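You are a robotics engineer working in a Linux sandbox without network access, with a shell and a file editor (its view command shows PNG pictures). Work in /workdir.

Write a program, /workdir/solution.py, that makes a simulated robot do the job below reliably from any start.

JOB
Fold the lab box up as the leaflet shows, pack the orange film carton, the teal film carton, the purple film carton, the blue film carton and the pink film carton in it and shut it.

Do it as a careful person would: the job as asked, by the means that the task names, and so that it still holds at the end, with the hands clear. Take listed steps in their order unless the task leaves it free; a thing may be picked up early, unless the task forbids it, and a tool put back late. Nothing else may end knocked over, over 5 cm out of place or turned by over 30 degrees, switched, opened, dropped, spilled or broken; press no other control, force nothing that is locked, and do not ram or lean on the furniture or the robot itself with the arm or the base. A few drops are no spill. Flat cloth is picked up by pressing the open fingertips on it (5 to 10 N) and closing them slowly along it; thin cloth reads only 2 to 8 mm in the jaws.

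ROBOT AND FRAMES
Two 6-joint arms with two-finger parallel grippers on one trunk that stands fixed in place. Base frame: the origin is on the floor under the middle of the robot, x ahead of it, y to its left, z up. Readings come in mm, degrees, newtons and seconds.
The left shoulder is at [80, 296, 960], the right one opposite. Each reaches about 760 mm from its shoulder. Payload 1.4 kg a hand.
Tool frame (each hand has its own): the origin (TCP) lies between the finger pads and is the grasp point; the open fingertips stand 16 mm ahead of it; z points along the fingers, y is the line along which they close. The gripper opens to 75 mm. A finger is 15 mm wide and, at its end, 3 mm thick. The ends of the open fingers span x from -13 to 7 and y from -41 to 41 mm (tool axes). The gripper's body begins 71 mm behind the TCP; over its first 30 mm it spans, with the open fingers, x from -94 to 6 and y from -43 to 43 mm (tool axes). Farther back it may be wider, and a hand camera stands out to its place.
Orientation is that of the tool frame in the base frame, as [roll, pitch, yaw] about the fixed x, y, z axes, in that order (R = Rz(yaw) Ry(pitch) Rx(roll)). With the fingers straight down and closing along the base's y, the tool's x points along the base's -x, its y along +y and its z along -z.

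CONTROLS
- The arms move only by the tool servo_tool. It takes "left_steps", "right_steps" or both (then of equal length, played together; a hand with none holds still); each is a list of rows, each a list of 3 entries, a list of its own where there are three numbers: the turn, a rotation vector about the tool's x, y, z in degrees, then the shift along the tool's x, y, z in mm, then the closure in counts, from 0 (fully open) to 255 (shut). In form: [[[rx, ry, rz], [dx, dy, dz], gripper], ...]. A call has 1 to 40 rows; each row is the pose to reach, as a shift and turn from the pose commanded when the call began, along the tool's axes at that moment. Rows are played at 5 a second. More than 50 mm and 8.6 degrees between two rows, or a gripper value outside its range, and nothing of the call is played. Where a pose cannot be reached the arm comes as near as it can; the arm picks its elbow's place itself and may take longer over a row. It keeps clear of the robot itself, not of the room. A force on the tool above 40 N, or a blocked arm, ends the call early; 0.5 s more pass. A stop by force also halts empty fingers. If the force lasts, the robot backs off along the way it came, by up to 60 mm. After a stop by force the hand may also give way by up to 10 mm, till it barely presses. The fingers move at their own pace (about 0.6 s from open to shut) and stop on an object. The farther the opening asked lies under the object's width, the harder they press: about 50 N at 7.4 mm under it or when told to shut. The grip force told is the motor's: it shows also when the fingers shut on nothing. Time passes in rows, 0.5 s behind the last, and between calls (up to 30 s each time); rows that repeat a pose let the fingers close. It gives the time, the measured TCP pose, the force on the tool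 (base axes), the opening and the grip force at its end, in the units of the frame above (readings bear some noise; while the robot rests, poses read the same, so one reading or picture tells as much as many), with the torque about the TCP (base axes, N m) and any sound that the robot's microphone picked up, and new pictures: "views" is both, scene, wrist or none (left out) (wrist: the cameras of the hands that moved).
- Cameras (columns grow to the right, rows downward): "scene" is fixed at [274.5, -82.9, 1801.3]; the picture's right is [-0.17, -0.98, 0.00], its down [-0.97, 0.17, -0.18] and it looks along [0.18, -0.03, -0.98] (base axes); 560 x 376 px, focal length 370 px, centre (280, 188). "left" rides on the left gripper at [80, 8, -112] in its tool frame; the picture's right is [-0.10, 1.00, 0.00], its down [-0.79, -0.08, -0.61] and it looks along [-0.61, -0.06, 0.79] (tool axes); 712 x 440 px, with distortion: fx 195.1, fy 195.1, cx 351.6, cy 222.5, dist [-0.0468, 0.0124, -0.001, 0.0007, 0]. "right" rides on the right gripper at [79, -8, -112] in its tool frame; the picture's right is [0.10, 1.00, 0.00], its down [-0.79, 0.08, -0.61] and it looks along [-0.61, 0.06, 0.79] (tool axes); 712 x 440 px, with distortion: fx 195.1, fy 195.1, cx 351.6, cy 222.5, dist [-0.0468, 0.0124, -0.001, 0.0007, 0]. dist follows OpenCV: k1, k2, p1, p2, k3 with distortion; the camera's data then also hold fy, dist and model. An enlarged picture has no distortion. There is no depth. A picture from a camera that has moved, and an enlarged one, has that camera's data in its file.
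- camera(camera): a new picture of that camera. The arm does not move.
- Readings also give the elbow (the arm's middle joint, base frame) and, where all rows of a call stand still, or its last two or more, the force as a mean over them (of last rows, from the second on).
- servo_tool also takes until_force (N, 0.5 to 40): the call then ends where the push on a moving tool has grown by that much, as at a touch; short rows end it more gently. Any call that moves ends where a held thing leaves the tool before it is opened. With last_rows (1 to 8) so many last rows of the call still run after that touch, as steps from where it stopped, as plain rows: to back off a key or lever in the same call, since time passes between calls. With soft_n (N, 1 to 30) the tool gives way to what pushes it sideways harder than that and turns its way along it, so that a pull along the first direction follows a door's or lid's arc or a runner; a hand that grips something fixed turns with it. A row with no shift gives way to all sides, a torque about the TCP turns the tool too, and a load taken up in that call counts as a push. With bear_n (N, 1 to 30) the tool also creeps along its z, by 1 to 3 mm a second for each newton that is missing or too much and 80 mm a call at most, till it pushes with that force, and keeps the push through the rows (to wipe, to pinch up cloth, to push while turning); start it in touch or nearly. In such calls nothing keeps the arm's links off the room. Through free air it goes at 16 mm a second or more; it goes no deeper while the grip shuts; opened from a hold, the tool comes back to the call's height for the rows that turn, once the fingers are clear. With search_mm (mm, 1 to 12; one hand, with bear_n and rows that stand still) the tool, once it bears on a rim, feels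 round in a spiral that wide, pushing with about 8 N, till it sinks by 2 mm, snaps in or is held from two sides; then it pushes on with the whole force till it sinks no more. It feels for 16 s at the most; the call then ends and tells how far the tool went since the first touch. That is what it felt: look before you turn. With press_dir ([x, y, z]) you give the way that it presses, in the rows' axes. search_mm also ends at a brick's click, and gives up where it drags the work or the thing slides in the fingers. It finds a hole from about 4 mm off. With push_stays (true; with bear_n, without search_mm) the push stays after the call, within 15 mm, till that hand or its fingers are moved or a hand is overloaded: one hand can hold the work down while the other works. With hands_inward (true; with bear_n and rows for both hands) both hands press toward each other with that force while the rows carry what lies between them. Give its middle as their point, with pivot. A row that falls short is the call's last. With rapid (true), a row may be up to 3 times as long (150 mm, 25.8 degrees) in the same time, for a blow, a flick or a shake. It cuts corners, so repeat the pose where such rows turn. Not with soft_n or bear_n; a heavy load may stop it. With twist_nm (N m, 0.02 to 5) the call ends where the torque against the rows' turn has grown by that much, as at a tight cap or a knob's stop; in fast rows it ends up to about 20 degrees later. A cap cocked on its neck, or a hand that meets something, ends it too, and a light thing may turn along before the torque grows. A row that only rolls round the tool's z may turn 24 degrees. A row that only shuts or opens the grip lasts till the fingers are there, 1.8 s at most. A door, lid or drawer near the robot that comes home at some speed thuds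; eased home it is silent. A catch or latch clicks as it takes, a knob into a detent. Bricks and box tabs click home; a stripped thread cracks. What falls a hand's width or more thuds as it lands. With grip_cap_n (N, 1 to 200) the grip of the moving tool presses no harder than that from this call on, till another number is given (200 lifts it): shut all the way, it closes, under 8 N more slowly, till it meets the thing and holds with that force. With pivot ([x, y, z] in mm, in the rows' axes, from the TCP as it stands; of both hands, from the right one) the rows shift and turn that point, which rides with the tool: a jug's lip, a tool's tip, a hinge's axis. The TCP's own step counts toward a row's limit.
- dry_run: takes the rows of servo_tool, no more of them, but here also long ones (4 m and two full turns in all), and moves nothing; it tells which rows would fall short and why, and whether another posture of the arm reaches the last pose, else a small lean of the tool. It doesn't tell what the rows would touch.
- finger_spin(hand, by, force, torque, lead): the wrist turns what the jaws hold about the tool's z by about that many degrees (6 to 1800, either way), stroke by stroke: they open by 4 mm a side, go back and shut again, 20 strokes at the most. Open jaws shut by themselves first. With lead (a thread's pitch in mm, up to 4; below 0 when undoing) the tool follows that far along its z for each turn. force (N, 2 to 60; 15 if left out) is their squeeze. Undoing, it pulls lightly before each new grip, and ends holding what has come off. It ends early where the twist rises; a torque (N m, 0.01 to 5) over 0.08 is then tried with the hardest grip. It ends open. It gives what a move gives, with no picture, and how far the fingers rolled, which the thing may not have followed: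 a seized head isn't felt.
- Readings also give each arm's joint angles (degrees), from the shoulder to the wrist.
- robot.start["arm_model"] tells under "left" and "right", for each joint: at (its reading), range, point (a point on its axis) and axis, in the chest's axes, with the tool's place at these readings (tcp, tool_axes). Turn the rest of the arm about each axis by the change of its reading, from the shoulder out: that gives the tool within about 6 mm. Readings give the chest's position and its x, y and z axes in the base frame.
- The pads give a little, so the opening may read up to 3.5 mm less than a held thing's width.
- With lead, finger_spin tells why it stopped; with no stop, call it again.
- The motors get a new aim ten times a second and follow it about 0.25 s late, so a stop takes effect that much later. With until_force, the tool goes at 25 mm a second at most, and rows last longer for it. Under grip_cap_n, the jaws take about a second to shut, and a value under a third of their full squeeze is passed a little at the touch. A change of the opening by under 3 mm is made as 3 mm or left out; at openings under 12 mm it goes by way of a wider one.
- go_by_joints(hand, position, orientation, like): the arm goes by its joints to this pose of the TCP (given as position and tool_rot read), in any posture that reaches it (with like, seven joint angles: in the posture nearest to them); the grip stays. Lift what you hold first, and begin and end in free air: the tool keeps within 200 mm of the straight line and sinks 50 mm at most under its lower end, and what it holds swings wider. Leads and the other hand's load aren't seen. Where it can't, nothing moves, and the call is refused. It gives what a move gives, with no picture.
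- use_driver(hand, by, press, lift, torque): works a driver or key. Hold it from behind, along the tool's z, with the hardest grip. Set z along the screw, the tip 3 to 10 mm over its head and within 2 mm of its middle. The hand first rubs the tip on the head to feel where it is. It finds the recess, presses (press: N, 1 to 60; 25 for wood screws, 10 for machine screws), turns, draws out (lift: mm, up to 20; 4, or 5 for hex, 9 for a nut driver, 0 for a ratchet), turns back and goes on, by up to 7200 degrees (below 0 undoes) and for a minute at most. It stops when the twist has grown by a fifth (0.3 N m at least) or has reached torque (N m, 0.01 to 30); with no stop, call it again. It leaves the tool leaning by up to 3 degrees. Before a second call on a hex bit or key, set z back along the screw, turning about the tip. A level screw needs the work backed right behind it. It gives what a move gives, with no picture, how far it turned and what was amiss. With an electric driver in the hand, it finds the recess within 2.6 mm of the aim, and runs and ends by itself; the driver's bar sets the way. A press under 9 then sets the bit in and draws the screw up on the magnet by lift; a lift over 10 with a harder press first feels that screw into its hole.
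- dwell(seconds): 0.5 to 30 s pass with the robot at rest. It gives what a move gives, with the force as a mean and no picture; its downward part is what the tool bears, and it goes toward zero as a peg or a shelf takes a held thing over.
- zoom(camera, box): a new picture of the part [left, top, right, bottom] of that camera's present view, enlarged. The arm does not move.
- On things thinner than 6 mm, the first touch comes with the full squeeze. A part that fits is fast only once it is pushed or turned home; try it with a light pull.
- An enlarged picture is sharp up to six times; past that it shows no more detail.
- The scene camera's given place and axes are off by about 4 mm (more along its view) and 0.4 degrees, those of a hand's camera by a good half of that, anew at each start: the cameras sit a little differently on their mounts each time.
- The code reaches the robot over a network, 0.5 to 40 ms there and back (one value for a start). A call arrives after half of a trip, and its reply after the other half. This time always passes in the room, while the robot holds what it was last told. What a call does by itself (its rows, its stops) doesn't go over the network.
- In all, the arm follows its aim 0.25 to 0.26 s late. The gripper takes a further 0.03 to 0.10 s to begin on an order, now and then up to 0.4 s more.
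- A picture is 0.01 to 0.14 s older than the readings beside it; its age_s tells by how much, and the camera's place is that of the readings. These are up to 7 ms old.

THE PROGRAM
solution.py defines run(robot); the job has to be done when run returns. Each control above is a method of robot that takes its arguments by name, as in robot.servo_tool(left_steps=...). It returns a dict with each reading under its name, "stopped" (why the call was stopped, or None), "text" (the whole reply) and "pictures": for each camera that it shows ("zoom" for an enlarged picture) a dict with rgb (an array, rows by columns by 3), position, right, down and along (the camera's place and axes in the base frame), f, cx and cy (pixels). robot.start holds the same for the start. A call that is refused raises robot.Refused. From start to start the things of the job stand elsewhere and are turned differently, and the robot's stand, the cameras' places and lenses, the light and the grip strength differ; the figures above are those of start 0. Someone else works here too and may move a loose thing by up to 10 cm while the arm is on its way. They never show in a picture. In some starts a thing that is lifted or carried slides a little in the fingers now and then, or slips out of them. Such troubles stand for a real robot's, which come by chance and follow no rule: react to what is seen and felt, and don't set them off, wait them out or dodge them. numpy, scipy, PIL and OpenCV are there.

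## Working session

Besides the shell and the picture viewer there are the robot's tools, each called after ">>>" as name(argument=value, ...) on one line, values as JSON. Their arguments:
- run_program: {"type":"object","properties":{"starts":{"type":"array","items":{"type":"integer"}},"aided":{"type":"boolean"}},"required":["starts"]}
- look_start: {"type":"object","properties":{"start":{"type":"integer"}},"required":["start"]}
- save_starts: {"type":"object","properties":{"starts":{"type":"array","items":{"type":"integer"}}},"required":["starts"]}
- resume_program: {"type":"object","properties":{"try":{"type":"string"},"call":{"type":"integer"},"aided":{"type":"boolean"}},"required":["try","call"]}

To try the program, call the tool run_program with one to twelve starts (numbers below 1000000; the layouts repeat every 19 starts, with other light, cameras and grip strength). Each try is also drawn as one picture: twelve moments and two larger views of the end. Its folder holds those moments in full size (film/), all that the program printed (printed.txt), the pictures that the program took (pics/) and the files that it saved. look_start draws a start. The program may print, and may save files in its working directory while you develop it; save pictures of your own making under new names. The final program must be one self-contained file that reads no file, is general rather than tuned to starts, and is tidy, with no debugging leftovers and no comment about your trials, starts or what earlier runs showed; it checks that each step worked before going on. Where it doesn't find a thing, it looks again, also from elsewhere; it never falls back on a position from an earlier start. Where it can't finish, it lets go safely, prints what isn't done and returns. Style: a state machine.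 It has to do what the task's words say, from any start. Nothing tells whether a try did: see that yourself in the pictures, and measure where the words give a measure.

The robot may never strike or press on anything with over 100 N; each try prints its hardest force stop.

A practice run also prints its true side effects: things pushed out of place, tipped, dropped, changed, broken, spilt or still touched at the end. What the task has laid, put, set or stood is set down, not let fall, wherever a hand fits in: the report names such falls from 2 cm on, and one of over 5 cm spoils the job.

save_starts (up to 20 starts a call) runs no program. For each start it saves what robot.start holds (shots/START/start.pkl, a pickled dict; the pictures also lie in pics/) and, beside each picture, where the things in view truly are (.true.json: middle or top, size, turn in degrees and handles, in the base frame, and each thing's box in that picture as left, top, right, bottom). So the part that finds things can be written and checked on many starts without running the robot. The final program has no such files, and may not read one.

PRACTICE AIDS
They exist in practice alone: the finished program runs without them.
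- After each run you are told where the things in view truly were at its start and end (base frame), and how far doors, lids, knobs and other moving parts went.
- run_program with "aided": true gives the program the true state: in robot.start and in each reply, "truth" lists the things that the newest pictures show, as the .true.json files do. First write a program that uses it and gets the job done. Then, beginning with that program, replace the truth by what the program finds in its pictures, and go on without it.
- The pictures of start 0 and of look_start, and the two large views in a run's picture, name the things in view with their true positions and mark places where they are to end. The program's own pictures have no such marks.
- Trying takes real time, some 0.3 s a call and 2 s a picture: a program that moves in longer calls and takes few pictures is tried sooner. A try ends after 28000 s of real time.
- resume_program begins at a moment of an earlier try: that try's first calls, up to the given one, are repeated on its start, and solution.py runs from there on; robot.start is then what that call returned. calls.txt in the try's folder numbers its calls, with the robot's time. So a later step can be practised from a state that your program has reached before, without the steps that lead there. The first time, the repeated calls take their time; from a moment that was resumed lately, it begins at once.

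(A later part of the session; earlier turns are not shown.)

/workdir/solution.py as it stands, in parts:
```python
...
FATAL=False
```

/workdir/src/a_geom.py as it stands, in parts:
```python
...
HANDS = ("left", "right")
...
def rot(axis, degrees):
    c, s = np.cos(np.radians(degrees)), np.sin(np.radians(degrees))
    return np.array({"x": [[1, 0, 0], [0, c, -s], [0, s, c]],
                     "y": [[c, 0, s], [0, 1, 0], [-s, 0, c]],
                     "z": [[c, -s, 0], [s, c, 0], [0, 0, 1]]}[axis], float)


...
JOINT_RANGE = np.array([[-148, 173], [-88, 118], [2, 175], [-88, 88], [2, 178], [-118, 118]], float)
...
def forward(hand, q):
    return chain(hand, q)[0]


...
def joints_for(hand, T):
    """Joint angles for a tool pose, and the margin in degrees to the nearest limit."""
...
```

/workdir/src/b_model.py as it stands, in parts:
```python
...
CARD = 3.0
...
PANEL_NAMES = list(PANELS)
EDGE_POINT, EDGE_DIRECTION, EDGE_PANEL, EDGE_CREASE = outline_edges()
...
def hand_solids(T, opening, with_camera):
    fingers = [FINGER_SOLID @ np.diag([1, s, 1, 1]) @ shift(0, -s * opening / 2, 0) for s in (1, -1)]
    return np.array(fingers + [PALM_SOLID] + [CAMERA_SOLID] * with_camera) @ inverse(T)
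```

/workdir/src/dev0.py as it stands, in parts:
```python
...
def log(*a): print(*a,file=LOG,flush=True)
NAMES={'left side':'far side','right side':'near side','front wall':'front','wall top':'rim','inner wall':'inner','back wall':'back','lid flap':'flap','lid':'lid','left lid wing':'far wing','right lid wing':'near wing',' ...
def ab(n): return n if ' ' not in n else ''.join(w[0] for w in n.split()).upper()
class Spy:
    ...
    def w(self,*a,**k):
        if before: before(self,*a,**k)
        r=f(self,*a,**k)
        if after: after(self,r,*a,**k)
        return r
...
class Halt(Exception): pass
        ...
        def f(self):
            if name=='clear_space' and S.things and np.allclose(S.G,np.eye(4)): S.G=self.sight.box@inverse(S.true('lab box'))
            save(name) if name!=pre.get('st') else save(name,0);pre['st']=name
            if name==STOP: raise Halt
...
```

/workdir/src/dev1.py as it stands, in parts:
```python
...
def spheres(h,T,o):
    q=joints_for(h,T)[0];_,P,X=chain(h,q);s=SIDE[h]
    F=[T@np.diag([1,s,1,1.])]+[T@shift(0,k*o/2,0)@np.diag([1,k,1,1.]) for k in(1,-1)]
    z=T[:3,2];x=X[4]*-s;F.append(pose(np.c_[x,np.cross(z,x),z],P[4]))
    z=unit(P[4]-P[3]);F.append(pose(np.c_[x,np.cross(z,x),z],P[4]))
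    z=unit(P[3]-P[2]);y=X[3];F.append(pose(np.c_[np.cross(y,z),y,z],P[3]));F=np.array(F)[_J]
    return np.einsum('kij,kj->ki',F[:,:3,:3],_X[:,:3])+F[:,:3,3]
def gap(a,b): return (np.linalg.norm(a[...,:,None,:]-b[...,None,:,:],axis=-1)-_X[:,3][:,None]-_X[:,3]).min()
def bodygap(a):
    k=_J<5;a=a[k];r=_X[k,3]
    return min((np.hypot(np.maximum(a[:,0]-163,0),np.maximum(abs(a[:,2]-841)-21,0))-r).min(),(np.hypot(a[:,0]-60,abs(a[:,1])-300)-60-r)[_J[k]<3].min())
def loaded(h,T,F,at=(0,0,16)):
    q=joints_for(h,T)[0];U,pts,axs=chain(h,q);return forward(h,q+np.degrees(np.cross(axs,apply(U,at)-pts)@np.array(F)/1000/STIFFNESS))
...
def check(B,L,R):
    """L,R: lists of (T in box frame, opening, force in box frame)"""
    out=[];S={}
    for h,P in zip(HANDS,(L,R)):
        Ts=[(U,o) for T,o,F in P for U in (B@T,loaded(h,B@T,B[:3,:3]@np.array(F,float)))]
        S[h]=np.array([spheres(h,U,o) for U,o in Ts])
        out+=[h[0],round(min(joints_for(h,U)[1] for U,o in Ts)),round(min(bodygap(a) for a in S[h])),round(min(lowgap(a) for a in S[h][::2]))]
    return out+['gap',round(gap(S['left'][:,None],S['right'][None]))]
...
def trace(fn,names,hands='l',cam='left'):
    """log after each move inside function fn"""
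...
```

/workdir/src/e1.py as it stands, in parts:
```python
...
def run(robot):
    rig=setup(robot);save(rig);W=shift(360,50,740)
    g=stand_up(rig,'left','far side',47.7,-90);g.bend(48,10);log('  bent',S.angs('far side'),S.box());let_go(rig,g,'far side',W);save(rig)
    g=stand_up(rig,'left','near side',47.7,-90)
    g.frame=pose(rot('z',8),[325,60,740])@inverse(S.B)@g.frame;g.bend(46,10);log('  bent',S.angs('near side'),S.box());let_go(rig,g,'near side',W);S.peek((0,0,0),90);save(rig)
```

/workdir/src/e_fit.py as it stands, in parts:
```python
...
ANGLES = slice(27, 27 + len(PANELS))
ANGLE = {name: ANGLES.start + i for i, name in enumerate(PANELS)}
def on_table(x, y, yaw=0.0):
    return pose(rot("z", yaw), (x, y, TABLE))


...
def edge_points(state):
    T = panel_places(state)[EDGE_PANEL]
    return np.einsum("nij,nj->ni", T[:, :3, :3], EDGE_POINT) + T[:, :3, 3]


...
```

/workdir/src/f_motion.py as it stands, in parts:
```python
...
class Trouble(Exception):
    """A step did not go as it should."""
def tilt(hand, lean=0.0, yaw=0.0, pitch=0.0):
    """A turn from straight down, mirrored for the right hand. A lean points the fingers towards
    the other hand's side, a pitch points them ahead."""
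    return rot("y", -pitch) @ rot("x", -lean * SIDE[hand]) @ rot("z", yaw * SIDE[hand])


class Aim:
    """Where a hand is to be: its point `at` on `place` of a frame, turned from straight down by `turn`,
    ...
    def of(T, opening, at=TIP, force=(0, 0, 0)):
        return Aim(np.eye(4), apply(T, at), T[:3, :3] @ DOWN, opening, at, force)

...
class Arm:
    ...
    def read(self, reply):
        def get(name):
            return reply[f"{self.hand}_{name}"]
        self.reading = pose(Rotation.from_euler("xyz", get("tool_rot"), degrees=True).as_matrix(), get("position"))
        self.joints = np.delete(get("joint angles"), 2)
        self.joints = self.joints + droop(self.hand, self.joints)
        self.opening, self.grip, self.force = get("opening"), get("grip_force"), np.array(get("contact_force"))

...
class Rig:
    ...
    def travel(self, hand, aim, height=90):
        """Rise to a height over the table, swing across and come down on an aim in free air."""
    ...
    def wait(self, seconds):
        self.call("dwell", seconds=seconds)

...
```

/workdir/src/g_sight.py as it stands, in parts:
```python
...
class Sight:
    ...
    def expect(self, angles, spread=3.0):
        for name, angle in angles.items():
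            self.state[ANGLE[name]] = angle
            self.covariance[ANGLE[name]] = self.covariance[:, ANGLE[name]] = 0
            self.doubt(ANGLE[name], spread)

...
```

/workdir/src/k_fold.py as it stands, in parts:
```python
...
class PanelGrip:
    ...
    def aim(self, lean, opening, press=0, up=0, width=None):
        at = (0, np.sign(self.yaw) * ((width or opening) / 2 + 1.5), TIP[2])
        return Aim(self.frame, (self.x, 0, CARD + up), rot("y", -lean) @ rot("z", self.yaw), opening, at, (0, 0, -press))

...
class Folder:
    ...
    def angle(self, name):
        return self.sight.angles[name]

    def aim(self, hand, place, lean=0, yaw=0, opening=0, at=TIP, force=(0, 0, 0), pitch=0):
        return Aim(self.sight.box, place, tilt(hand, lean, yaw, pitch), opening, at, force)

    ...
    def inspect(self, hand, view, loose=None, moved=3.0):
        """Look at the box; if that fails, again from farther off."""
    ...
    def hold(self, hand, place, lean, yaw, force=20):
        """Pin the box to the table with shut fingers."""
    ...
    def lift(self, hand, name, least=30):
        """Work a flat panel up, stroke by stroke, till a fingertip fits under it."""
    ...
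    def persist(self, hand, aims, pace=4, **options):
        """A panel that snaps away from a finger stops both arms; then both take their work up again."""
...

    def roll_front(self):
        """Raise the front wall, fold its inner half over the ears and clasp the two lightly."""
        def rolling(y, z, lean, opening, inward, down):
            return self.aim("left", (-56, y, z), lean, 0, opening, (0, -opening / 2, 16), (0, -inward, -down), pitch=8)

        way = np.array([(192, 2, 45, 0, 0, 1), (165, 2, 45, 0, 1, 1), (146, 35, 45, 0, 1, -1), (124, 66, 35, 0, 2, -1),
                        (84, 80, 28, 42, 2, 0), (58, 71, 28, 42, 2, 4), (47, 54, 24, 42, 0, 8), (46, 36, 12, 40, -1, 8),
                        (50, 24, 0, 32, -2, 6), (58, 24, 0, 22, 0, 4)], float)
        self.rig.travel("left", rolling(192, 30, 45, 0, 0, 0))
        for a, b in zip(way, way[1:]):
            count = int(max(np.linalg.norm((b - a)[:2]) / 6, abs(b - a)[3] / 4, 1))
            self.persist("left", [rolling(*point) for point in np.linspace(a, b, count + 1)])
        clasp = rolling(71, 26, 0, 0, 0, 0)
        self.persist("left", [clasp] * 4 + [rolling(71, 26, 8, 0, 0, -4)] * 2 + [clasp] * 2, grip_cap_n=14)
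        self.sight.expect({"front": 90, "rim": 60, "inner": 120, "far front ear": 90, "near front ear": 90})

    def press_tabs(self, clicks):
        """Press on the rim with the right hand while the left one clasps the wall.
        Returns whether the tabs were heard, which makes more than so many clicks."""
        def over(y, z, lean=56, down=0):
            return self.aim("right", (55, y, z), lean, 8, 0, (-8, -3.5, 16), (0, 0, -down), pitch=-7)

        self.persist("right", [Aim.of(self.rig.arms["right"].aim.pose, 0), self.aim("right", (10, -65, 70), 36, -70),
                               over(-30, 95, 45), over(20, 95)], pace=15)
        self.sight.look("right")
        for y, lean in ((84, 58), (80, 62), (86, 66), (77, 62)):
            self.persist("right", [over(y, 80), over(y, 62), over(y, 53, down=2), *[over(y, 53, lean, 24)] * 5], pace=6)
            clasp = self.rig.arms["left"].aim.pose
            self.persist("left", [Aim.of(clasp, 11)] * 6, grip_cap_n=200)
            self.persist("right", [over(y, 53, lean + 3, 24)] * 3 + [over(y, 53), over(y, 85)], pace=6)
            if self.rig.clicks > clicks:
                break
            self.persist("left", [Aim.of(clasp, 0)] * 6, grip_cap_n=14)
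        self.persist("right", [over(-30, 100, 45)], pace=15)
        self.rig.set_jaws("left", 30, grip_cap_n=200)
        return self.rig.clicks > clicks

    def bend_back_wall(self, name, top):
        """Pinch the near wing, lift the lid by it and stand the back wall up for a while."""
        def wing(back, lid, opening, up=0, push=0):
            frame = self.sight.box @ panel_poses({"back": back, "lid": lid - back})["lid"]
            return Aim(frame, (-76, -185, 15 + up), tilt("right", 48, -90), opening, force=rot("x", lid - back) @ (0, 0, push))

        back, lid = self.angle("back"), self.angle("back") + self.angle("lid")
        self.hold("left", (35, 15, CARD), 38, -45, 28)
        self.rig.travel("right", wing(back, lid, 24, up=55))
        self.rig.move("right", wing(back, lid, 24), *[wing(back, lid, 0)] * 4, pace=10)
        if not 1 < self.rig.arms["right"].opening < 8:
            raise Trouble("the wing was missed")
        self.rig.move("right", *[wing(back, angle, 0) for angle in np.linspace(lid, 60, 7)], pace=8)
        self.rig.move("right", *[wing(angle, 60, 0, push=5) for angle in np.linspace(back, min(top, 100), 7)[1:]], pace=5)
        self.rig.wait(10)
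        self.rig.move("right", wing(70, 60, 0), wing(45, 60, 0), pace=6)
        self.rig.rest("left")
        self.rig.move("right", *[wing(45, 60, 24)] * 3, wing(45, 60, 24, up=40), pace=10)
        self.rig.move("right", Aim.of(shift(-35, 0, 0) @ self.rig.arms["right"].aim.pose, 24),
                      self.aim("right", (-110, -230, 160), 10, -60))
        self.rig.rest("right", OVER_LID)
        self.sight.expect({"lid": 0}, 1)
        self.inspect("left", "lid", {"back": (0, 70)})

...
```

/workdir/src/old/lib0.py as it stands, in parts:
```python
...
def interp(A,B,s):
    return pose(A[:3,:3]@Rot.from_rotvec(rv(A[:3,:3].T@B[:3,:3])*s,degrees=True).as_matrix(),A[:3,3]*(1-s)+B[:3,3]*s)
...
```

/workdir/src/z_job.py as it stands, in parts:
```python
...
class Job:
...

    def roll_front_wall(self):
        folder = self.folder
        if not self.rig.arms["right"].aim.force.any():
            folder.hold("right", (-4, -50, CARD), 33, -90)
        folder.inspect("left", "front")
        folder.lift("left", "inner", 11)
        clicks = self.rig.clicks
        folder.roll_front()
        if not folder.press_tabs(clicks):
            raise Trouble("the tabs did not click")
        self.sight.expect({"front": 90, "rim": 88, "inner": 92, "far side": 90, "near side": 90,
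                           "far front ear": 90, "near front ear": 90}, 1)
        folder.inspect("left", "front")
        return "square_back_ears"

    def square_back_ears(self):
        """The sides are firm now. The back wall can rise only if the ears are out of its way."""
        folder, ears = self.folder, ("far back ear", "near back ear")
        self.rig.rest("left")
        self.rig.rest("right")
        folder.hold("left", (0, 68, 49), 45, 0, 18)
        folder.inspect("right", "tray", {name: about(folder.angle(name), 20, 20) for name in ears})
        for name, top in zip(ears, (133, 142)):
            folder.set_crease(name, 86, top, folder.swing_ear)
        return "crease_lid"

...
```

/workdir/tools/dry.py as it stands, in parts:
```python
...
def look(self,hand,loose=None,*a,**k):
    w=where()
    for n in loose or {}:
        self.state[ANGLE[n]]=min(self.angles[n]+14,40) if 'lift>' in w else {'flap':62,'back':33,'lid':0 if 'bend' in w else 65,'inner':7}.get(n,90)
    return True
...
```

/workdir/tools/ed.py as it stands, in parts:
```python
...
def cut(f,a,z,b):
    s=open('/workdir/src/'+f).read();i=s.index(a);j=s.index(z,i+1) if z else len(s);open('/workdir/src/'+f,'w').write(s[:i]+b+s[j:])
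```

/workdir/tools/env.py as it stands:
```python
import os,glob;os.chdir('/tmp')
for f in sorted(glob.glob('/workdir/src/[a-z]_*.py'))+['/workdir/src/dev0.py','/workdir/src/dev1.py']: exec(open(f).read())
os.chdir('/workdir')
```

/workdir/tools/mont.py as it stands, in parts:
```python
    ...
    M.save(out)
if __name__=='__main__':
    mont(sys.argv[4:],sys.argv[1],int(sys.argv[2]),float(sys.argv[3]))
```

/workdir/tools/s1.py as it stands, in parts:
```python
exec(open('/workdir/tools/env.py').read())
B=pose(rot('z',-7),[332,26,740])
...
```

```bash
cd /workdir && cat tools/ed.py && mkdir -p src/v3 && cp src/[a-z]_*.py src/v3/ && cat > /tmp/e.py <<'E'
import re
s=open('/workdir/src/k_fold.py').read()
a=s.index('    def roll_front(self):');b=s.index('    def bend_back_wall')
s=s[:a]+'''    def roll_front(self):
        """Raise the front wall, fold its inner half over the ears and clasp the two for a while."""
        def rolling(y, z, lean, opening, inward, down):
            return self.aim("left", (-25, y, z), lean, 0, opening, (0, -opening / 2, 16), (0, -inward, -down))

        way = np.array([(192, 2, 45, 0, 0, 1), (165, 2, 45, 0, 1, 1), (146, 35, 45, 0, 1, -1), (124, 66, 35, 0, 2, -1),
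                        (84, 80, 28, 42, 2, 0), (58, 71, 28, 42, 2, 4), (47, 54, 24, 42, 0, 8), (46, 36, 12, 40, -1, 8),
                        (50, 24, 0, 32, -2, 6), (58, 24, 0, 22, 0, 4)], float)
        self.rig.travel("left", rolling(192, 30, 45, 0, 0, 0))
        for a, b in zip(way, way[1:]):
            count = int(max(np.linalg.norm((b - a)[:2]) / 6, abs(b - a)[3] / 4, 1))
            self.persist("left", [rolling(*point) for point in np.linspace(a, b, count + 1)])
        self.persist("left", [rolling(71, 26, 0, 0, 0, 0)] * 8, grip_cap_n=14)
        self.rig.wait(8)
        self.persist("left", [rolling(58, 26, 0, 30, 0, 0), rolling(50, 32, 0, 45, 0, 0)], grip_cap_n=200)
        self.persist("left", [rolling(45, 50, 10, 60, 0, 0), rolling(60, 75, 20, 60, 0, 0), rolling(100, 85, 30, 60, 0, 0)], pace=8)

    def press_tabs(self):
        """The left hand stands the front wall up and presses on its rim. The right one pushes the inner wall's
        foot towards the slots. Returns whether the tabs were heard."""
        def on_wall(y, z, inward=0, down=0):
            return self.aim("left", (55, y, z), 48, 5, force=(0, -inward, -down), pitch=-5)

        def at_foot(y, z=12, push=0):
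            return self.aim("right", (-34, y, z), 35, force=(0, push, 0), pitch=28)

        clicks = self.rig.clicks
        self.rig.travel("left", on_wall(150, 50))
        for aims in ([on_wall(145, 16), on_wall(122, 16)], [on_wall(102, 32, 2), on_wall(80, 38, 3)], [on_wall(76, 56, 2)],
                     [on_wall(62, 57, 0, 2)], [on_wall(62, 48, 0, 14)] * 3):
            self.persist("left", aims, pace=5)
        self.rig.travel("right", at_foot(10, 70))
        for aims in ([at_foot(10)], [at_foot(40)], [at_foot(55, push=2)], [at_foot(64, push=5)] * 2):
            self.persist("right", aims, pace=5)
        self.persist("left", [on_wall(62, 48, 0, 26)] * 5)
        self.persist("right", [at_foot(30), at_foot(10, 70)], pace=10)
        self.persist("left", [on_wall(62, 50), on_wall(70, 75)], pace=6)
        return self.rig.clicks > clicks

'''+s[b:]
open('/workdir/src/k_fold.py','w').write(s)
s=open('/workdir/src/z_job.py').read()
s=s.replace('''        clicks = self.rig.clicks
        folder.roll_front()
        if not folder.press_tabs(clicks):''','''        folder.roll_front()
        if not folder.press_tabs():''')
open('/workdir/src/z_job.py','w').write(s)
E
python3 /tmp/e.py && cat > src/x2.py <<'E'
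FROM="097_start1@380";STOP="square_back_ears"
trace("press_tabs>persist",["front","rim","inner"],hands="lr",cam="right")
E
./mk '' x2
```

```text
def sub(f,a,b):
    s=open('/workdir/src/'+f).read();assert a in s,(f,a);open('/workdir/src/'+f,'w').write(s.replace(a,b))
def cut(f,a,z,b):
    s=open('/workdir/src/'+f).read();i=s.index(a);j=s.index(z,i+1) if z else len(s);open('/workdir/src/'+f,'w').write(s[:i]+b+s[j:])
```

>>> resume_program(try="097_start1", call=380, aided=true)

```text
start 1: the program ran to its end; ended at 935 s after 78 calls; force stops 0; side effects: none; picture: runs/098_start1/film.png
truly, at the start (base frame, mm): lab box middle [362.0, -31.0, 741.0], turned 170.0 degrees; orange film carton middle [397.0, 204.0, 754.0], turned -136.0 degrees; lab box inside top [362.0, -33.0, 743.0], turned 170.0 degrees; teal film carton middle [584.0, 69.0, 754.0], turned 102.0 degrees; purple film carton middle [585.0, -30.0, 754.0], turned -62.0 degrees; blue film carton middle [531.0, -116.0, 758.0], turned -18.0 degrees; pink film carton middle [530.0, -267.0, 758.0], turned 175.0 degrees; green-taped lens middle [365.0, 515.0, 773.0], turned -105.0 degrees; green-dotted cap middle [270.0, 485.0, 746.0], turned 90.0 degrees; yellow-dotted cap middle [365.0, 425.0, 746.0], turned 90.0 degrees; grey lens cup middle [270.0, 575.0, 750.0], turned 90.0 degrees; blue-taped lens middle [365.0, 610.0, 769.0], turned -80.0 degrees; white-taped lens middle [465.0, 515.0, 776.0], turned -95.0 degrees; lab box lid flap middle [313.0, -314.0, 741.0], turned to 0.0 degrees (shut 90.0, open 0.0); blue-dotted cap middle [460.0, 425.0, 746.0], turned 90.0 degrees; yellow-taped lens middle [465.0, 610.0, 763.0], turned -70.0 degrees
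truly, at the end (base frame, mm): lab box middle [386.0, 12.0, 741.0], turned 165.0 degrees; orange film carton middle [449.0, 280.0, 754.0], turned 90.0 degrees; lab box inside top [386.0, 10.0, 743.0], turned 165.0 degrees; teal film carton middle [534.0, 173.0, 754.0], turned -91.0 degrees; purple film carton middle [511.0, 284.0, 754.0], turned 89.0 degrees; blue film carton middle [467.0, -314.0, 758.0], turned 46.0 degrees; pink film carton middle [541.0, -276.0, 758.0], turned -149.0 degrees; lab box inner wall middle [409.0, 98.0, 799.0], turned to 71.2 degrees (shut 90.0, open 0.0); lab box wall top middle [414.0, 116.0, 782.0], turned to 23.2 degrees (shut 90.0, open 0.0); lab box right side middle [304.0, 34.0, 765.0], turned to 81.5 degrees (shut 90.0, open 0.0); lab box front wall middle [410.0, 101.0, 760.0], turned to 51.1 degrees (shut 90.0, open 0.0); lab box left front ear middle [458.0, 71.0, 767.0], turned to 84.6 degrees (shut 90.0, open 0.0); lab box right front ear middle [351.0, 102.0, 770.0], turned to 80.7 degrees (shut 90.0, open 0.0); lab box right back ear middle [310.0, -47.0, 769.0], turned to 82.6 degrees (shut 90.0, open 0.0); lab box left side middle [466.0, -9.0, 766.0], turned to 86.7 degrees (shut 90.0, open 0.0); lab box left back ear middle [420.0, -78.0, 767.0], turned to 80.2 degrees (shut 90.0, open 0.0)
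truly, parts that move: lab box lid flap turns from 90 (shut) to 0 (open) degrees: 0 at the start, 0 to 0 on the way, 0 at the end; lab box inner wall turns from 90 (shut) to 0 (open) degrees: 0 at the start, 0 to 127.1 on the way, 71.2 at the end; lab box right front ear turns from 90 (shut) to 0 (open) degrees: -0 at the start, -22.9 to 146.6 on the way, 80.7 at the end; lab box wall top turns from 90 (shut) to 0 (open) degrees: -0 at the start, -0.5 to 50 on the way, 23.2 at the end; lab box lid turns from 90 (shut) to 0 (open) degrees: 0 at the start, 0 to 0 on the way, -0 at the end; lab box right lid wing turns from 90 (shut) to 0 (open) degrees: 0 at the start, 0 to 0 on the way, 0 at the end; lab box left lid wing turns from 90 (shut) to 0 (open) degrees: 0 at the start, 0 to 0 on the way, 0 at the end; lab box back wall turns from 90 (shut) to 0 (open) degrees: -0 at the start, -0 to 0.1 on the way, 0 at the end
```

```bash
cd /workdir && ./lg . 4000
```

```text
== 098_start1
# roll_front_wall 381 inner 11/10; inner 20/21;
TEXT 423 row 3 (left hand): LEFT roll_front_wall>roll_front>persist
432 [52, 24, 74] l [54 122 16] [52 122 13] o0 [5 2 -2] r [-9 -52 3] [-15 -59 1] o0 [-2 -1 24] [390 37 0]
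434 [87, 24, 73] l [55 80 38] [50 78 36] o0 [5 3 -3] r [-9 -52 3] [-15 -59 1] o0 [-2 -1 24] [390 37 0]
436 [88, 24, 73] l [55 76 56] [54 73 55] o0 [-1 1 -2] r [-9 -52 3] [-15 -59 1] o0 [-2 -1 24] [390 37 0]
438 [90, 26, 73] l [54 62 57] [53 70 54] o0 [3 5 3] r [-10 -52 3] [-16 -59 1] o0 [-2 -1 24] [391 37 0]
440 [91, 38, 73] l [54 62 48] [53 72 48] o0 [-1 4 18] r [-10 -52 3] [-16 -59 1] o0 [-2 -2 24] [391 37 0]
445 [91, 38, 73] l [54 63 48] [53 73 48] o0 [0 4 17] r [-35 11 12] [-37 8 11] o0 [0 1 2] [391 36 0]
447 [91, 38, 79] l [54 63 48] [53 73 47] o0 [-1 4 18] r [-35 41 12] [-35 35 10] o0 [-2 -4 2] [391 36 0]
449 [52, 24, 74] l [51 79 48] [37 98 -1] o0 [-1 1 7] r [-36 58 12] [-37 67 20] o0 [-1 -2 2] [382 29 -9]
451 [51, 23, 71] l [52 71 48] [37 90 -1] o0 [-2 0 7] r [-35 54 12] [-38 77 34] o0 [-2 -4 2] [379 40 -12]
453 [51, 23, 71] l [53 71 48] [38 92 -3] o0 [-2 1 12] r [-34 54 12] [-37 77 34] o0 [-2 -3 2] [378 40 -12]
455 [51, 23, 71] l [53 71 48] [38 92 -3] o0 [0 -1 12] r [-23 2 70] [-21 3 71] o0 [2 4 -2] [378 40 -12]
457 [51, 23, 71] l [34 111 75] [33 114 71] o0 [0 -1 -2] r [-35 29 70] [-34 28 69] o0 [3 3 -2] [382 9 -16]
TROUBLE 457 the tabs did not click roll_front_wall
END 458 t=935 inner 71 NFE 81 rim 23 front 51 NS 82 FFE 85 FS 87 NBE 83 FBE 80
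```

```bash
cd /workdir && cat > src/x3.py <<'E'
FROM="098_start1@432"
trace("go>persist",["front","rim","inner"],hands="lr",cam="right")
def go(tag):
    F=JOB.folder;R=JOB.rig
    def W(y, z, inward=0, down=0,lean=52): return F.aim("left", (48, y, z), lean, 5, force=(0, -inward, -down), pitch=-5)
    def P(y, z=12, push=0): return F.aim("right", (-34, y, z), 35, force=(0, push, 0), pitch=28)
    for aims in ([W(102,32,2),W(80,38,3)],[W(78,52,2)],[W(76,62,1)],[W(66,60,2,1)],[W(55,55,3,2)],[W(52,50,4,5)],[W(52,46,3,16)]*3): F.persist("left",aims,pace=5)
    R.travel("right",P(10,70))
    for aims in ([P(10),P(35)], [P(48,push=1)],[P(55, push=2)], [P(64, push=5)] * 2): F.persist("right", aims, pace=5)
    F.persist("left", [W(52,46,3,26)] * 5)
    log(R.clicks)
E
./mk '' x3
```

```text
(no output)
```

>>> resume_program(try="098_start1", call=432, aided=true)

```text
start 1: the program ran to its end; ended at 934 s after 29 calls; force stops 0; side effects: lab box inner is still touched; picture: runs/099_start1/film.png
truly, at the start (base frame, mm): lab box middle [362.0, -31.0, 741.0], turned 170.0 degrees; orange film carton middle [397.0, 204.0, 754.0], turned -136.0 degrees; lab box inside top [362.0, -33.0, 743.0], turned 170.0 degrees; teal film carton middle [584.0, 69.0, 754.0], turned 102.0 degrees; purple film carton middle [585.0, -30.0, 754.0], turned -62.0 degrees; blue film carton middle [531.0, -116.0, 758.0], turned -18.0 degrees; pink film carton middle [530.0, -267.0, 758.0], turned 175.0 degrees; green-taped lens middle [365.0, 515.0, 773.0], turned -105.0 degrees; green-dotted cap middle [270.0, 485.0, 746.0], turned 90.0 degrees; yellow-dotted cap middle [365.0, 425.0, 746.0], turned 90.0 degrees; grey lens cup middle [270.0, 575.0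, 750.0], turned 90.0 degrees; blue-taped lens middle [365.0, 610.0, 769.0], turned -80.0 degrees; white-taped lens middle [465.0, 515.0, 776.0], turned -95.0 degrees; lab box lid flap middle [313.0, -314.0, 741.0], turned to 0.0 degrees (shut 90.0, open 0.0); blue-dotted cap middle [460.0, 425.0, 746.0], turned 90.0 degrees; yellow-taped lens middle [465.0, 610.0, 763.0], turned -70.0 degrees
truly, at the end (base frame, mm): lab box middle [378.0, 64.0, 742.0], turned 166.0 degrees; orange film carton middle [449.0, 280.0, 754.0], turned 90.0 degrees; lab box inside top [378.0, 63.0, 743.0], turned 166.0 degrees; teal film carton middle [533.0, 173.0, 754.0], turned -90.0 degrees; purple film carton middle [511.0, 284.0, 754.0], turned 89.0 degrees; blue film carton middle [467.0, -314.0, 758.0], turned 46.0 degrees; pink film carton middle [541.0, -276.0, 758.0], turned -149.0 degrees; lab box left front ear middle [447.0, 124.0, 765.0], turned to 88.8 degrees (shut 90.0, open 0.0); lab box right front ear middle [345.0, 148.0, 765.0], turned to 88.8 degrees (shut 90.0, open 0.0); lab box inner wall middle [394.0, 129.0, 787.0], turned to 95.2 degrees (shut 90.0, open 0.0); lab box front wall middle [398.0, 145.0, 765.0], turned to 73.3 degrees (shut 90.0, open 0.0); lab box right side middle [299.0, 84.0, 766.0], turned to 90.6 degrees (shut 90.0, open 0.0); lab box left side middle [457.0, 45.0, 766.0], turned to 90.4 degrees (shut 90.0, open 0.0); lab box wall top middle [400.0, 152.0, 791.0], turned to 28.3 degrees (shut 90.0, open 0.0); lab box right back ear middle [307.0, 3.0, 766.0], turned to 82.9 degrees (shut 90.0, open 0.0); lab box left back ear middle [413.0, -24.0, 766.0], turned to 80.4 degrees (shut 90.0, open 0.0)
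truly, parts that move: lab box lid flap turns from 90 (shut) to 0 (open) degrees: 0 at the start, 0 to 0 on the way, 0 at the end; lab box back wall turns from 90 (shut) to 0 (open) degrees: 0 at the start, -0.6 to 0.1 on the way, -0.3 at the end; lab box right back ear turns from 90 (shut) to 0 (open) degrees: 82.9 at the start, 82.9 to 82.9 on the way, 82.9 at the end; lab box left back ear turns from 90 (shut) to 0 (open) degrees: 80.5 at the start, 80.4 to 80.5 on the way, 80.4 at the end; lab box right side turns from 90 (shut) to 0 (open) degrees: 86.3 at the start, 85.9 to 90.6 on the way, 90.6 at the end; lab box right front ear turns from 90 (shut) to 0 (open) degrees: 86.8 at the start, 86.7 to 90.7 on the way, 88.8 at the end; lab box left front ear turns from 90 (shut) to 0 (open) degrees: 81.6 at the start, 81.6 to 102.7 on the way, 88.8 at the end; lab box front wall turns from 90 (shut) to 0 (open) degrees: -0 at the start, -0.1 to 90.5 on the way, 73.3 at the end
```

```bash
cd /workdir && ./lg . 4000
```

```text
== 099_start1
435 [86, 24, 74] l [48 80 38] [44 78 34] o0 [4 3 -2] r [-9 -52 3] [-15 -59 1] o0 [-1 -2 25] [390 37 0]
437 [87, 24, 74] l [48 78 52] [45 77 48] o0 [2 2 -2] r [-9 -52 3] [-15 -59 1] o0 [-2 -2 23] [390 37 0]
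439 [70, 25, 74] l [48 76 62] [46 76 58] o0 [0 2 -1] r [-9 -52 3] [-15 -59 1] o0 [-1 -1 23] [390 37 0]
441 [66, 27, 82] l [48 66 60] [44 62 56] o0 [2 1 1] r [-9 -52 3] [-15 -59 1] o0 [-1 -1 24] [390 37 0]
443 [64, 27, 85] l [47 55 55] [44 50 55] o0 [0 1 2] r [-10 -52 3] [-16 -59 1] o0 [-1 -2 24] [391 37 0]
445 [69, 28, 92] l [47 52 50] [44 46 47] o0 [0 1 4] r [-10 -52 3] [-16 -59 1] o0 [-1 -1 24] [391 37 0]
447 [70, 26, 96] l [47 52 46] [46 50 41] o0 [-3 0 15] r [-10 -52 3] [-16 -59 1] o0 [-1 -1 24] [391 37 0]
452 [73, 26, 97] l [47 52 46] [45 47 39] o0 [-3 -2 14] r [-35 35 12] [-33 36 15] o0 [-3 -4 2] [391 37 0]
454 [73, 26, 98] l [48 52 46] [46 47 39] o0 [-3 -3 13] r [-34 48 12] [-33 50 16] o0 [-3 -6 2] [390 37 0]
456 [74, 25, 98] l [48 50 46] [47 47 39] o0 [-3 -1 13] r [-34 49 12] [-33 51 16] o0 [-2 -5 2] [387 41 -3]
458 [73, 27, 96] l [53 43 46] [54 40 38] o0 [-4 -2 14] r [-29 36 12] [-35 48 19] o0 [-2 -4 1] [376 59 -13]
460 [73, 28, 95] l [54 43 46] [56 41 35] o0 [-1 -1 19] r [-28 33 12] [-36 47 21] o0 [-3 -3 1] [374 61 -15]
0
END 461 t=933 inner 95 NFE 89 rim 28 front 73 NS 91 FFE 89 FS 90 NBE 83 FBE 80
```

```bash
cd /workdir && cat > /tmp/w.py <<'E'
exec(open('/workdir/tools/env.py').read())
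from scipy.optimize import differential_evolution
I=np.eye(4)
st=np.zeros(ANGLES.stop)
for n,a in {'front':90,'rim':80,'inner':90,'far side':90,'near side':90,'far front ear':90,'near front ear':90,'far back ear':80,'near back ear':80}.items(): st[ANGLE[n]]=a
P=edge_points(st)-(0,0,740)
walls=P[(P[:,2]>10)&~np.isin(EDGE_PANEL,[PANEL_NAMES.index(k) for k in('inner','rim','front')])&(P[:,1]<60)]
def clear(T,o=0,pts=walls):
    s=hand_solids(T,o,True);return (s[...,:3]@pts.T+s[...,3:]).max(1).min()
def Lp(X,z,pl,ll=0): return [(Aim(I,(X,71,z),tilt('left',ll,0,pl),0).pose,10,(0,0,0))]
def Rp(X,R,pts=((82,53,24),(82,64,0))): return [(Aim(I,(X,y,z),R,0,(-4,-3.5,16)).pose,0,(0,0,-f)) for y,z,f in pts]
if __name__=='__main__':
  B=on_table(385,40)
  for pts in ((20,95,0),(84,80,0),(84,62,0),(84,53,24)):
    print(pts,[check(B,Lp(-56,26,8),Rp(55,tilt('right',l,8,-7),[pts]))[-1] for l in(56,62)])
  def ev(p,show=0):
    X1,pl,X0,swing,lean,roll=p
    R=rot('z',swing)@tilt('right',lean,roll)
    r=Rp(X0,R);c=check(B,Lp(X1,28,pl),r);w=clear(r[0][0]);wl=clear(Lp(X1,28,pl)[0][0],10)
    if show: print(np.round(p),*c,round(w),round(wl))
    return -c[-1]+3*max(2-w,0)+3*max(2-wl,0)+2*sum(max(12-v,0) for v in c[1:4]+c[5:8])+.03*(abs(pl)+abs(roll)+abs(swing))
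  for b in ([(-62,-20),(-10,30),(0,65),(-45,60),(59,63),(-30,30)],[(20,60),(-30,20),(-65,0),(-70,45),(59,63),(-30,30)]):
    r=differential_evolution(ev,b,maxiter=25,popsize=8,seed=1,polish=False);ev(r.x,1)
E
time python3 /tmp/w.py
```

```text
(20, 95, 0) [24, 24]
(84, 80, 0) [20, 21]
(84, 62, 0) [23, 22]
(84, 53, 24) [19, 19]
[-55.  27.  64.  19.  62. -27.] l 40 12 96 r 12 227 51 gap 61 4 2
[ 22. -14. -53. -32.  59.  -0.] l 17 188 81 r 32 13 52 gap 49 -2 2
real	0m8.055s
user	0m7.994s
sys	0m0.099s
```

```bash
cd /workdir && cat > /tmp/w2.py <<'E'
exec(open('/tmp/w.py').read().split('if __name__')[0])
for pl in (8,16,22):
    print('left pitch',pl,[check(on_table(x,40),Lp(-55,28,pl),Rp(55,tilt('right',60)))[1:4] for x in (365,390)])
for swing in (0,10,18,26):
  for roll in (0,-12,-24):
    R=rot('z',swing)@tilt('right',61,roll);r=Rp(62,R)
    c=[check(on_table(385,40),Lp(-55,28,pl),r) for pl in(8,16,22)]
    print(swing,roll,c[0][5:8],[x[-1] for x in c],round(clear(r[0][0])),'margin at 365:',check(on_table(365,40),Lp(-55,28,8),r)[5],joints_for('right',on_table(385,40)@r[0][0])[0].round())
E
python3 /tmp/w2.py
```

```text
left pitch 8 [[54, 36, 99], [59, 58, 99]]
left pitch 16 [[47, 14, 103], [52, 37, 103]]
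left pitch 22 [[41, 0, 105], [46, 25, 105]]
0 0 [40, 137, 48] [14, 26, 36] -3 margin at 365: 41 [32. 60. 80. -4. 42. 52.]
0 -12 [40, 138, 49] [11, 21, 31] -2 margin at 365: 41 [32. 60. 80. -4. 42. 40.]
0 -24 [41, 143, 52] [11, 19, 29] -2 margin at 365: 42 [33. 59. 81. -4. 43. 29.]
10 0 [33, 168, 48] [23, 35, 45] -4 margin at 365: 34 [31. 68. 63. 16. 35. 39.]
10 -12 [34, 173, 49] [20, 31, 41] -4 margin at 365: 34 [32. 67. 63. 17. 36. 27.]
10 -24 [34, 180, 52] [20, 29, 39] -3 margin at 365: 35 [32. 65. 64. 16. 36. 16.]
18 0 [12, 198, 48] [30, 42, 52] -4 margin at 365: 28 [31. 79. 38. 41. 32. 25.]
18 -12 [14, 206, 49] [27, 38, 49] -1 margin at 365: 28 [31. 77. 39. 40. 32. 14.]
18 -24 [16, 216, 52] [27, 37, 47] 4 margin at 365: 30 [32. 75. 42. 39. 32.  3.]
26 0 [-55, 211, 48] [17, 33, 44] 1 margin at 365: -24 [31. 90. 14. 67. 29. 11.]
26 -12 [-52, 224, 49] [18, 34, 44] 6 margin at 365: -21 [32. 90. 14. 67. 29. -1.]
26 -24 [-46, 239, 52] [21, 37, 47] 4 margin at 365: -16 [ 32.  89.  14.  67.  30. -12.]
```

```bash
cd /workdir && cat > /tmp/w3.py <<'E'
exec(open('/tmp/w.py').read().split('if __name__')[0])
E={}
for d in sorted(glob.glob('/workdir/runs/0[5-9]*')):
    fs=sorted(glob.glob(d+'/st_*.pkl'),key=lambda f:int(f.split('_')[-1][:-4]))
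    if not fs: continue
    try: j,s,tag=pickle.load(open(fs[-1],'rb'));A=j[2]['rig'][2]['arms'];E[d.split('start')[1]]={h:A[h][2]['error'] for h in HANDS}
    except Exception as e: pass
for k,e in E.items(): print(k,e['left'],e['right'])
def rgap(e,B,L,R):
    S={}
    for h,P in zip(HANDS,(L,R)):
        S[h]=np.array([spheres(h,forward(h,joints_for(h,U)[0]-e[h]),o) for T,o,F in P for U in (B@T,loaded(h,B@T,B[:3,:3]@np.array(F,float)))])
    return round(gap(S['left'][:,None],S['right'][None])),round(min(bodygap(a) for a in S['left'])),round(min((joints_for('right',U)[0]-e['right']-JOINT_RANGE[:,0]).min() for T,o,F in R for U in (B@T,loaded('right',B@T,F))))
B=on_table(385,40)
print('old',[rgap(e,B,Lp(-56,26,8),Rp(55,tilt('right',58,8,-7)))[0] for e in E.values()])
for pl,sw,ro in((18,15,-18),(22,17,-20)):
  print('new',[rgap(e,B,Lp(-55,28,pl),Rp(62,rot('z',sw)@tilt('right',61,ro))) for e in E.values()])
E
python3 /tmp/w3.py
```

```text
5 [ 1.4 -1.1  0.4 -0.2  1.1  0.4] [-0.9 -1.7  1.6  0.9 -0.2  2.2]
13 [ 0.7 -0.6 -0.5 -1.3  0.3  3. ] [-0.9 -0.6  0.4  1.7  2.2  1.4]
18 [-0.4 -0.6 -0.6 -0.   2.7  0.8] [-0.4 -1.4  0.8 -0.6 -0.3 -1.3]
2 [ 2.3 -2.3  2.  -3.7  0.3  2.7] [-0.7 -0.7  0.2  2.1  2.9  0.5]
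9 [ 1.1 -1.3  0.6 -4.1  0.8 -0.3] [-1.1 -1.7  1.5 -2.6  0.1  2.9]
0 [ 0.1 -1.4  0.9  1.8  1.   0.9] [ 2.  -1.1  0.1 -2.8 -1.4  0.1]
1 [ 1.1 -0.9  0.1 -0.6  0.4 -2.6] [ 0.4 -1.3  0.8 -0.1  0.6 -3.1]
3 [ 2.7 -1.   0.4  0.1  2.5  0.5] [-0.8 -2.2  2.7  1.7  1.9  2.9]
4 [ 0.4 -1.1  0.8  1.8  2.8  2.7] [-0.4 -1.1  1.6  2.4 -1.   1.3]
6 [ 2.1 -1.6  0.8 -3.8  1.7 -0. ] [-2.1 -1.   0.4  0.6 -2.2  1.3]
old [13, 22, 25, 9, 19, 26, 24, 13, 18, 13]
new [(34, 31, 31), (37, 24, 29), (40, 21, 31), (34, 34, 28), (38, 24, 31), (47, 33, 32), (43, 29, 31), (33, 35, 29), (35, 33, 32), (30, 27, 33)]
new [(42, 23, 30), (45, 16, 28), (49, 12, 31), (41, 25, 27), (45, 15, 30), (56, 26, 32), (50, 21, 30), (41, 27, 28), (45, 25, 31), (38, 18, 32)]
```

```bash
cd /workdir && cat > /tmp/e.py <<'E'
exec(open('/workdir/tools/ed.py').read())
cut('k_fold.py','    def roll_front(self):','    def bend_back_wall','''    def roll_front(self):
        """Raise the front wall, fold its inner half over the ears and clasp the two lightly.
        The hand ends tipped aside, which leaves room for the other one."""
        def rolling(y, z, lean, opening, inward, down):
            return self.aim("left", (-55, y, z), lean, 0, opening, (0, -opening / 2, 16), (0, -inward, -down),
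                            pitch=np.interp(lean, (0, 28), (21, 5)))

        from_flat = [(192, 2, 45, 0, 0, 1), (165, 2, 45, 0, 1, 1), (146, 35, 45, 0, 1, -1), (124, 66, 35, 0, 2, -1),
                     (84, 80, 28, 42, 2, 0), (58, 71, 28, 42, 2, 4)]
        sprung_back = [(98, 64, 45, 72, 0, 0), (72, 66, 45, 70, 1, 0), (55, 75, 45, 66, 2, 0), (52, 66, 32, 48, 2, 3)]
        way = np.array((from_flat if self.angle("front") < 20 else sprung_back) + [
            (47, 54, 24, 42, 0, 8), (46, 36, 12, 40, -1, 8), (50, 24, 0, 32, -2, 6), (58, 24, 0, 22, 0, 4)], float)
        self.rig.travel("left", rolling(*way[0] + (0, 28, 0, 0, 0, -way[0, 5])))
        self.sight.expect({"front": 45, "rim": 30, "inner": 72}, 10)
        for a, b in zip(way, way[1:]):
            count = int(max(np.linalg.norm((b - a)[:2]) / 6, abs(b - a)[3] / 4, 1))
            self.persist("left", [rolling(*point) for point in np.linspace(a, b, count + 1)])
        self.persist("left", [rolling(71, 27, 0, 0, 0, 0)] * 7, grip_cap_n=14)

    def press_tabs(self, clicks):
        """Press on the rim with the right hand while the left one clasps the wall, till the tabs are heard,
        which makes more than so many clicks."""
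        def over(y, z, lean=56, down=0):
            return Aim(self.sight.box, (52, y, z), rot("z", 16) @ tilt("right", lean, -19), 0, (7, -3.5, 16), (0, 0, -down))

        self.persist("right", [Aim.of(self.rig.arms["right"].aim.pose, 0), self.aim("right", (10, -65, 70), 36, -70),
                               over(-30, 90, 45), over(20, 85)], pace=15)
        self.sight.expect({"front": 90, "rim": 55, "inner": 125, "far front ear": 90, "near front ear": 90})
        self.sight.look("right")
        self.sight.expect({"front": 45, "rim": 30, "inner": 72}, 10)
        clasp = self.rig.arms["left"].aim.pose
        for y, lean in ((84, 58), (80, 62), (86, 66), (77, 62)):
            self.persist("right", [over(y, 75), over(y, 62), over(y, 53, down=2), *[over(y, 53, lean, 24)] * 5], pace=6)
            self.persist("left", [Aim.of(clasp, 11)] * 6, grip_cap_n=200)
            self.persist("right", [over(y, 53, lean + 3, 24)] * 3 + [over(y, 53), over(y, 80)], pace=6)
            if self.rig.clicks > clicks:
                break
            self.persist("left", [Aim.of(clasp, 0)] * 6, grip_cap_n=14)
        self.persist("right", [over(-30, 100, 45)], pace=15)
        self.persist("left", [Aim.of(clasp, 40)] * 4, grip_cap_n=200)

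''')
cut('z_job.py','    def roll_front_wall(self):','    def square_back_ears','''    def roll_front_wall(self):
        folder, loose = self.folder, {"front": (10, 96)}
        if not self.rig.arms["right"].aim.force.any():
            folder.hold("right", (-4, -50, CARD), 33, -90)
        folder.inspect("left", "front", loose if folder.angle("front") > 20 else None)
        folder.lift("left", "inner", 11)
        clicks = self.rig.clicks
        folder.roll_front()
        folder.press_tabs(clicks)
        if self.rig.clicks > clicks:
            self.sight.expect({"rim": 88, "inner": 92})
        folder.inspect("left", "front", loose)
        if folder.angle("front") < 82:
            raise Trouble("the tabs do not hold")
        self.sight.expect({"front": 90, "rim": 88, "inner": 92, "far side": 90, "near side": 90,
                           "far front ear": 90, "near front ear": 90}, 1)
        return "square_back_ears"

''')
E
python3 /tmp/e.py; cat > src/x2.py <<'E'
FROM="097_start3@387";STOP="square_back_ears";FATAL=False
trace("press_tabs>persist",["front","rim","inner"],hands="lr",cam="right")
E
./mk '' x2; ls runs/097_start*/st_{380,387,428,468}.pkl
```

```text
runs/097_start1/st_380.pkl
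runs/097_start2/st_468.pkl
runs/097_start3/st_387.pkl
runs/097_start6/st_428.pkl
```

>>> resume_program(try="097_start3", call=387, aided=true)

```text
start 3: the program ran to its end; ended at 1259 s after 297 calls; force stops 0; side effects: none; picture: runs/100_start3/film.png
truly, at the start (base frame, mm): lab box middle [376.0, -61.0, 741.0], turned 152.0 degrees; orange film carton middle [604.0, 83.0, 754.0], turned 18.0 degrees; lab box inside top [376.0, -63.0, 743.0], turned 152.0 degrees; teal film carton middle [483.0, 250.0, 754.0], turned 126.0 degrees; purple film carton middle [548.0, -154.0, 754.0], turned 103.0 degrees; blue film carton middle [506.0, -279.0, 758.0], turned -110.0 degrees; pink film carton middle [624.0, -52.0, 758.0], turned 89.0 degrees; lab box back wall middle [329.0, -150.0, 741.0], turned to -0.0 degrees (shut 90.0, open 0.0); lab box left back ear middle [423.0, -199.0, 741.0], turned to 0.0 degrees (shut 90.0, open 0.0); lab box lid middle [285.0, -235.0, 741.0], turned to 0.0 degrees (shut 90.0, open 0.0); lab box left lid wing middle [368.0, -282.0, 741.0], turned to 0.0 degrees (shut 90.0, open 0.0); lab box left side middle [470.0, -110.0, 741.0], turned to -0.0 degrees (shut 90.0, open 0.0); lab box right back ear middle [236.0, -101.0, 741.0], turned to 0.0 degrees (shut 90.0, open 0.0); lab box right lid wing middle [199.0, -193.0, 741.0], turned to 0.0 degrees (shut 90.0, open 0.0); lab box right front ear middle [331.0, 79.0, 741.0], turned to -0.0 degrees (shut 90.0, open 0.0); lab box lid flap middle [242.0, -315.0, 741.0], turned to 0.0 degrees (shut 90.0, open 0.0)
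truly, at the end (base frame, mm): lab box middle [418.0, 13.0, 742.0], turned 176.0 degrees; orange film carton middle [543.0, 131.0, 754.0], turned -90.0 degrees; lab box inside top [418.0, 12.0, 743.0], turned 176.0 degrees; teal film carton middle [456.0, 279.0, 754.0], turned -90.0 degrees; purple film carton middle [423.0, -331.0, 754.0], turned 37.0 degrees; blue film carton middle [497.0, -308.0, 758.0], turned 106.0 degrees; pink film carton middle [567.0, -112.0, 758.0], turned 92.0 degrees; lab box lid flap middle [397.0, -273.0, 742.0], turned to 0.1 degrees (shut 90.0, open 0.0); yellow-dotted cap middle [365.0, 425.0, 746.0], turned 90.0 degrees; lab box right lid wing middle [308.0, -178.0, 742.0], turned to 0.1 degrees (shut 90.0, open 0.0); lab box lid middle [404.0, -182.0, 742.0], turned to -0.0 degrees (shut 90.0, open 0.0); blue-dotted cap middle [460.0, 425.0, 746.0], turned 90.0 degrees; lab box wall top middle [426.0, 119.0, 783.0], turned to 39.3 degrees (shut 90.0, open 0.0); green-dotted cap middle [270.0, 485.0, 746.0], turned 90.0 degrees; lab box inner wall middle [424.0, 96.0, 792.0], turned to 74.1 degrees (shut 90.0, open 0.0); lab box left lid wing middle [498.0, -192.0, 742.0], turned to 0.3 degrees (shut 90.0, open 0.0)
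truly, parts that move: lab box back wall turns from 90 (shut) to 0 (open) degrees: -0 at the start, -0.3 to 0.4 on the way, 0 at the end; lab box left back ear turns from 90 (shut) to 0 (open) degrees: 0 at the start, -29.6 to 138.2 on the way, 80.9 at the end; lab box lid turns from 90 (shut) to 0 (open) degrees: 0 at the start, -0.1 to 0 on the way, -0 at the end; lab box left lid wing turns from 90 (shut) to 0 (open) degrees: 0 at the start, 0 to 0.3 on the way, 0.3 at the end; lab box left side turns from 90 (shut) to 0 (open) degrees: -0 at the start, -0 to 147.1 on the way, 88.1 at the end; lab box right back ear turns from 90 (shut) to 0 (open) degrees: 0 at the start, -22.1 to 147 on the way, 86.4 at the end; lab box right lid wing turns from 90 (shut) to 0 (open) degrees: 0 at the start, 0 to 0.1 on the way, 0.1 at the end; lab box right front ear turns from 90 (shut) to 0 (open) degrees: -0 at the start, -22.2 to 145.2 on the way, 86.2 at the end
Not done: 'roll front wall' and all that follows it, because the tabs do not hold.
```

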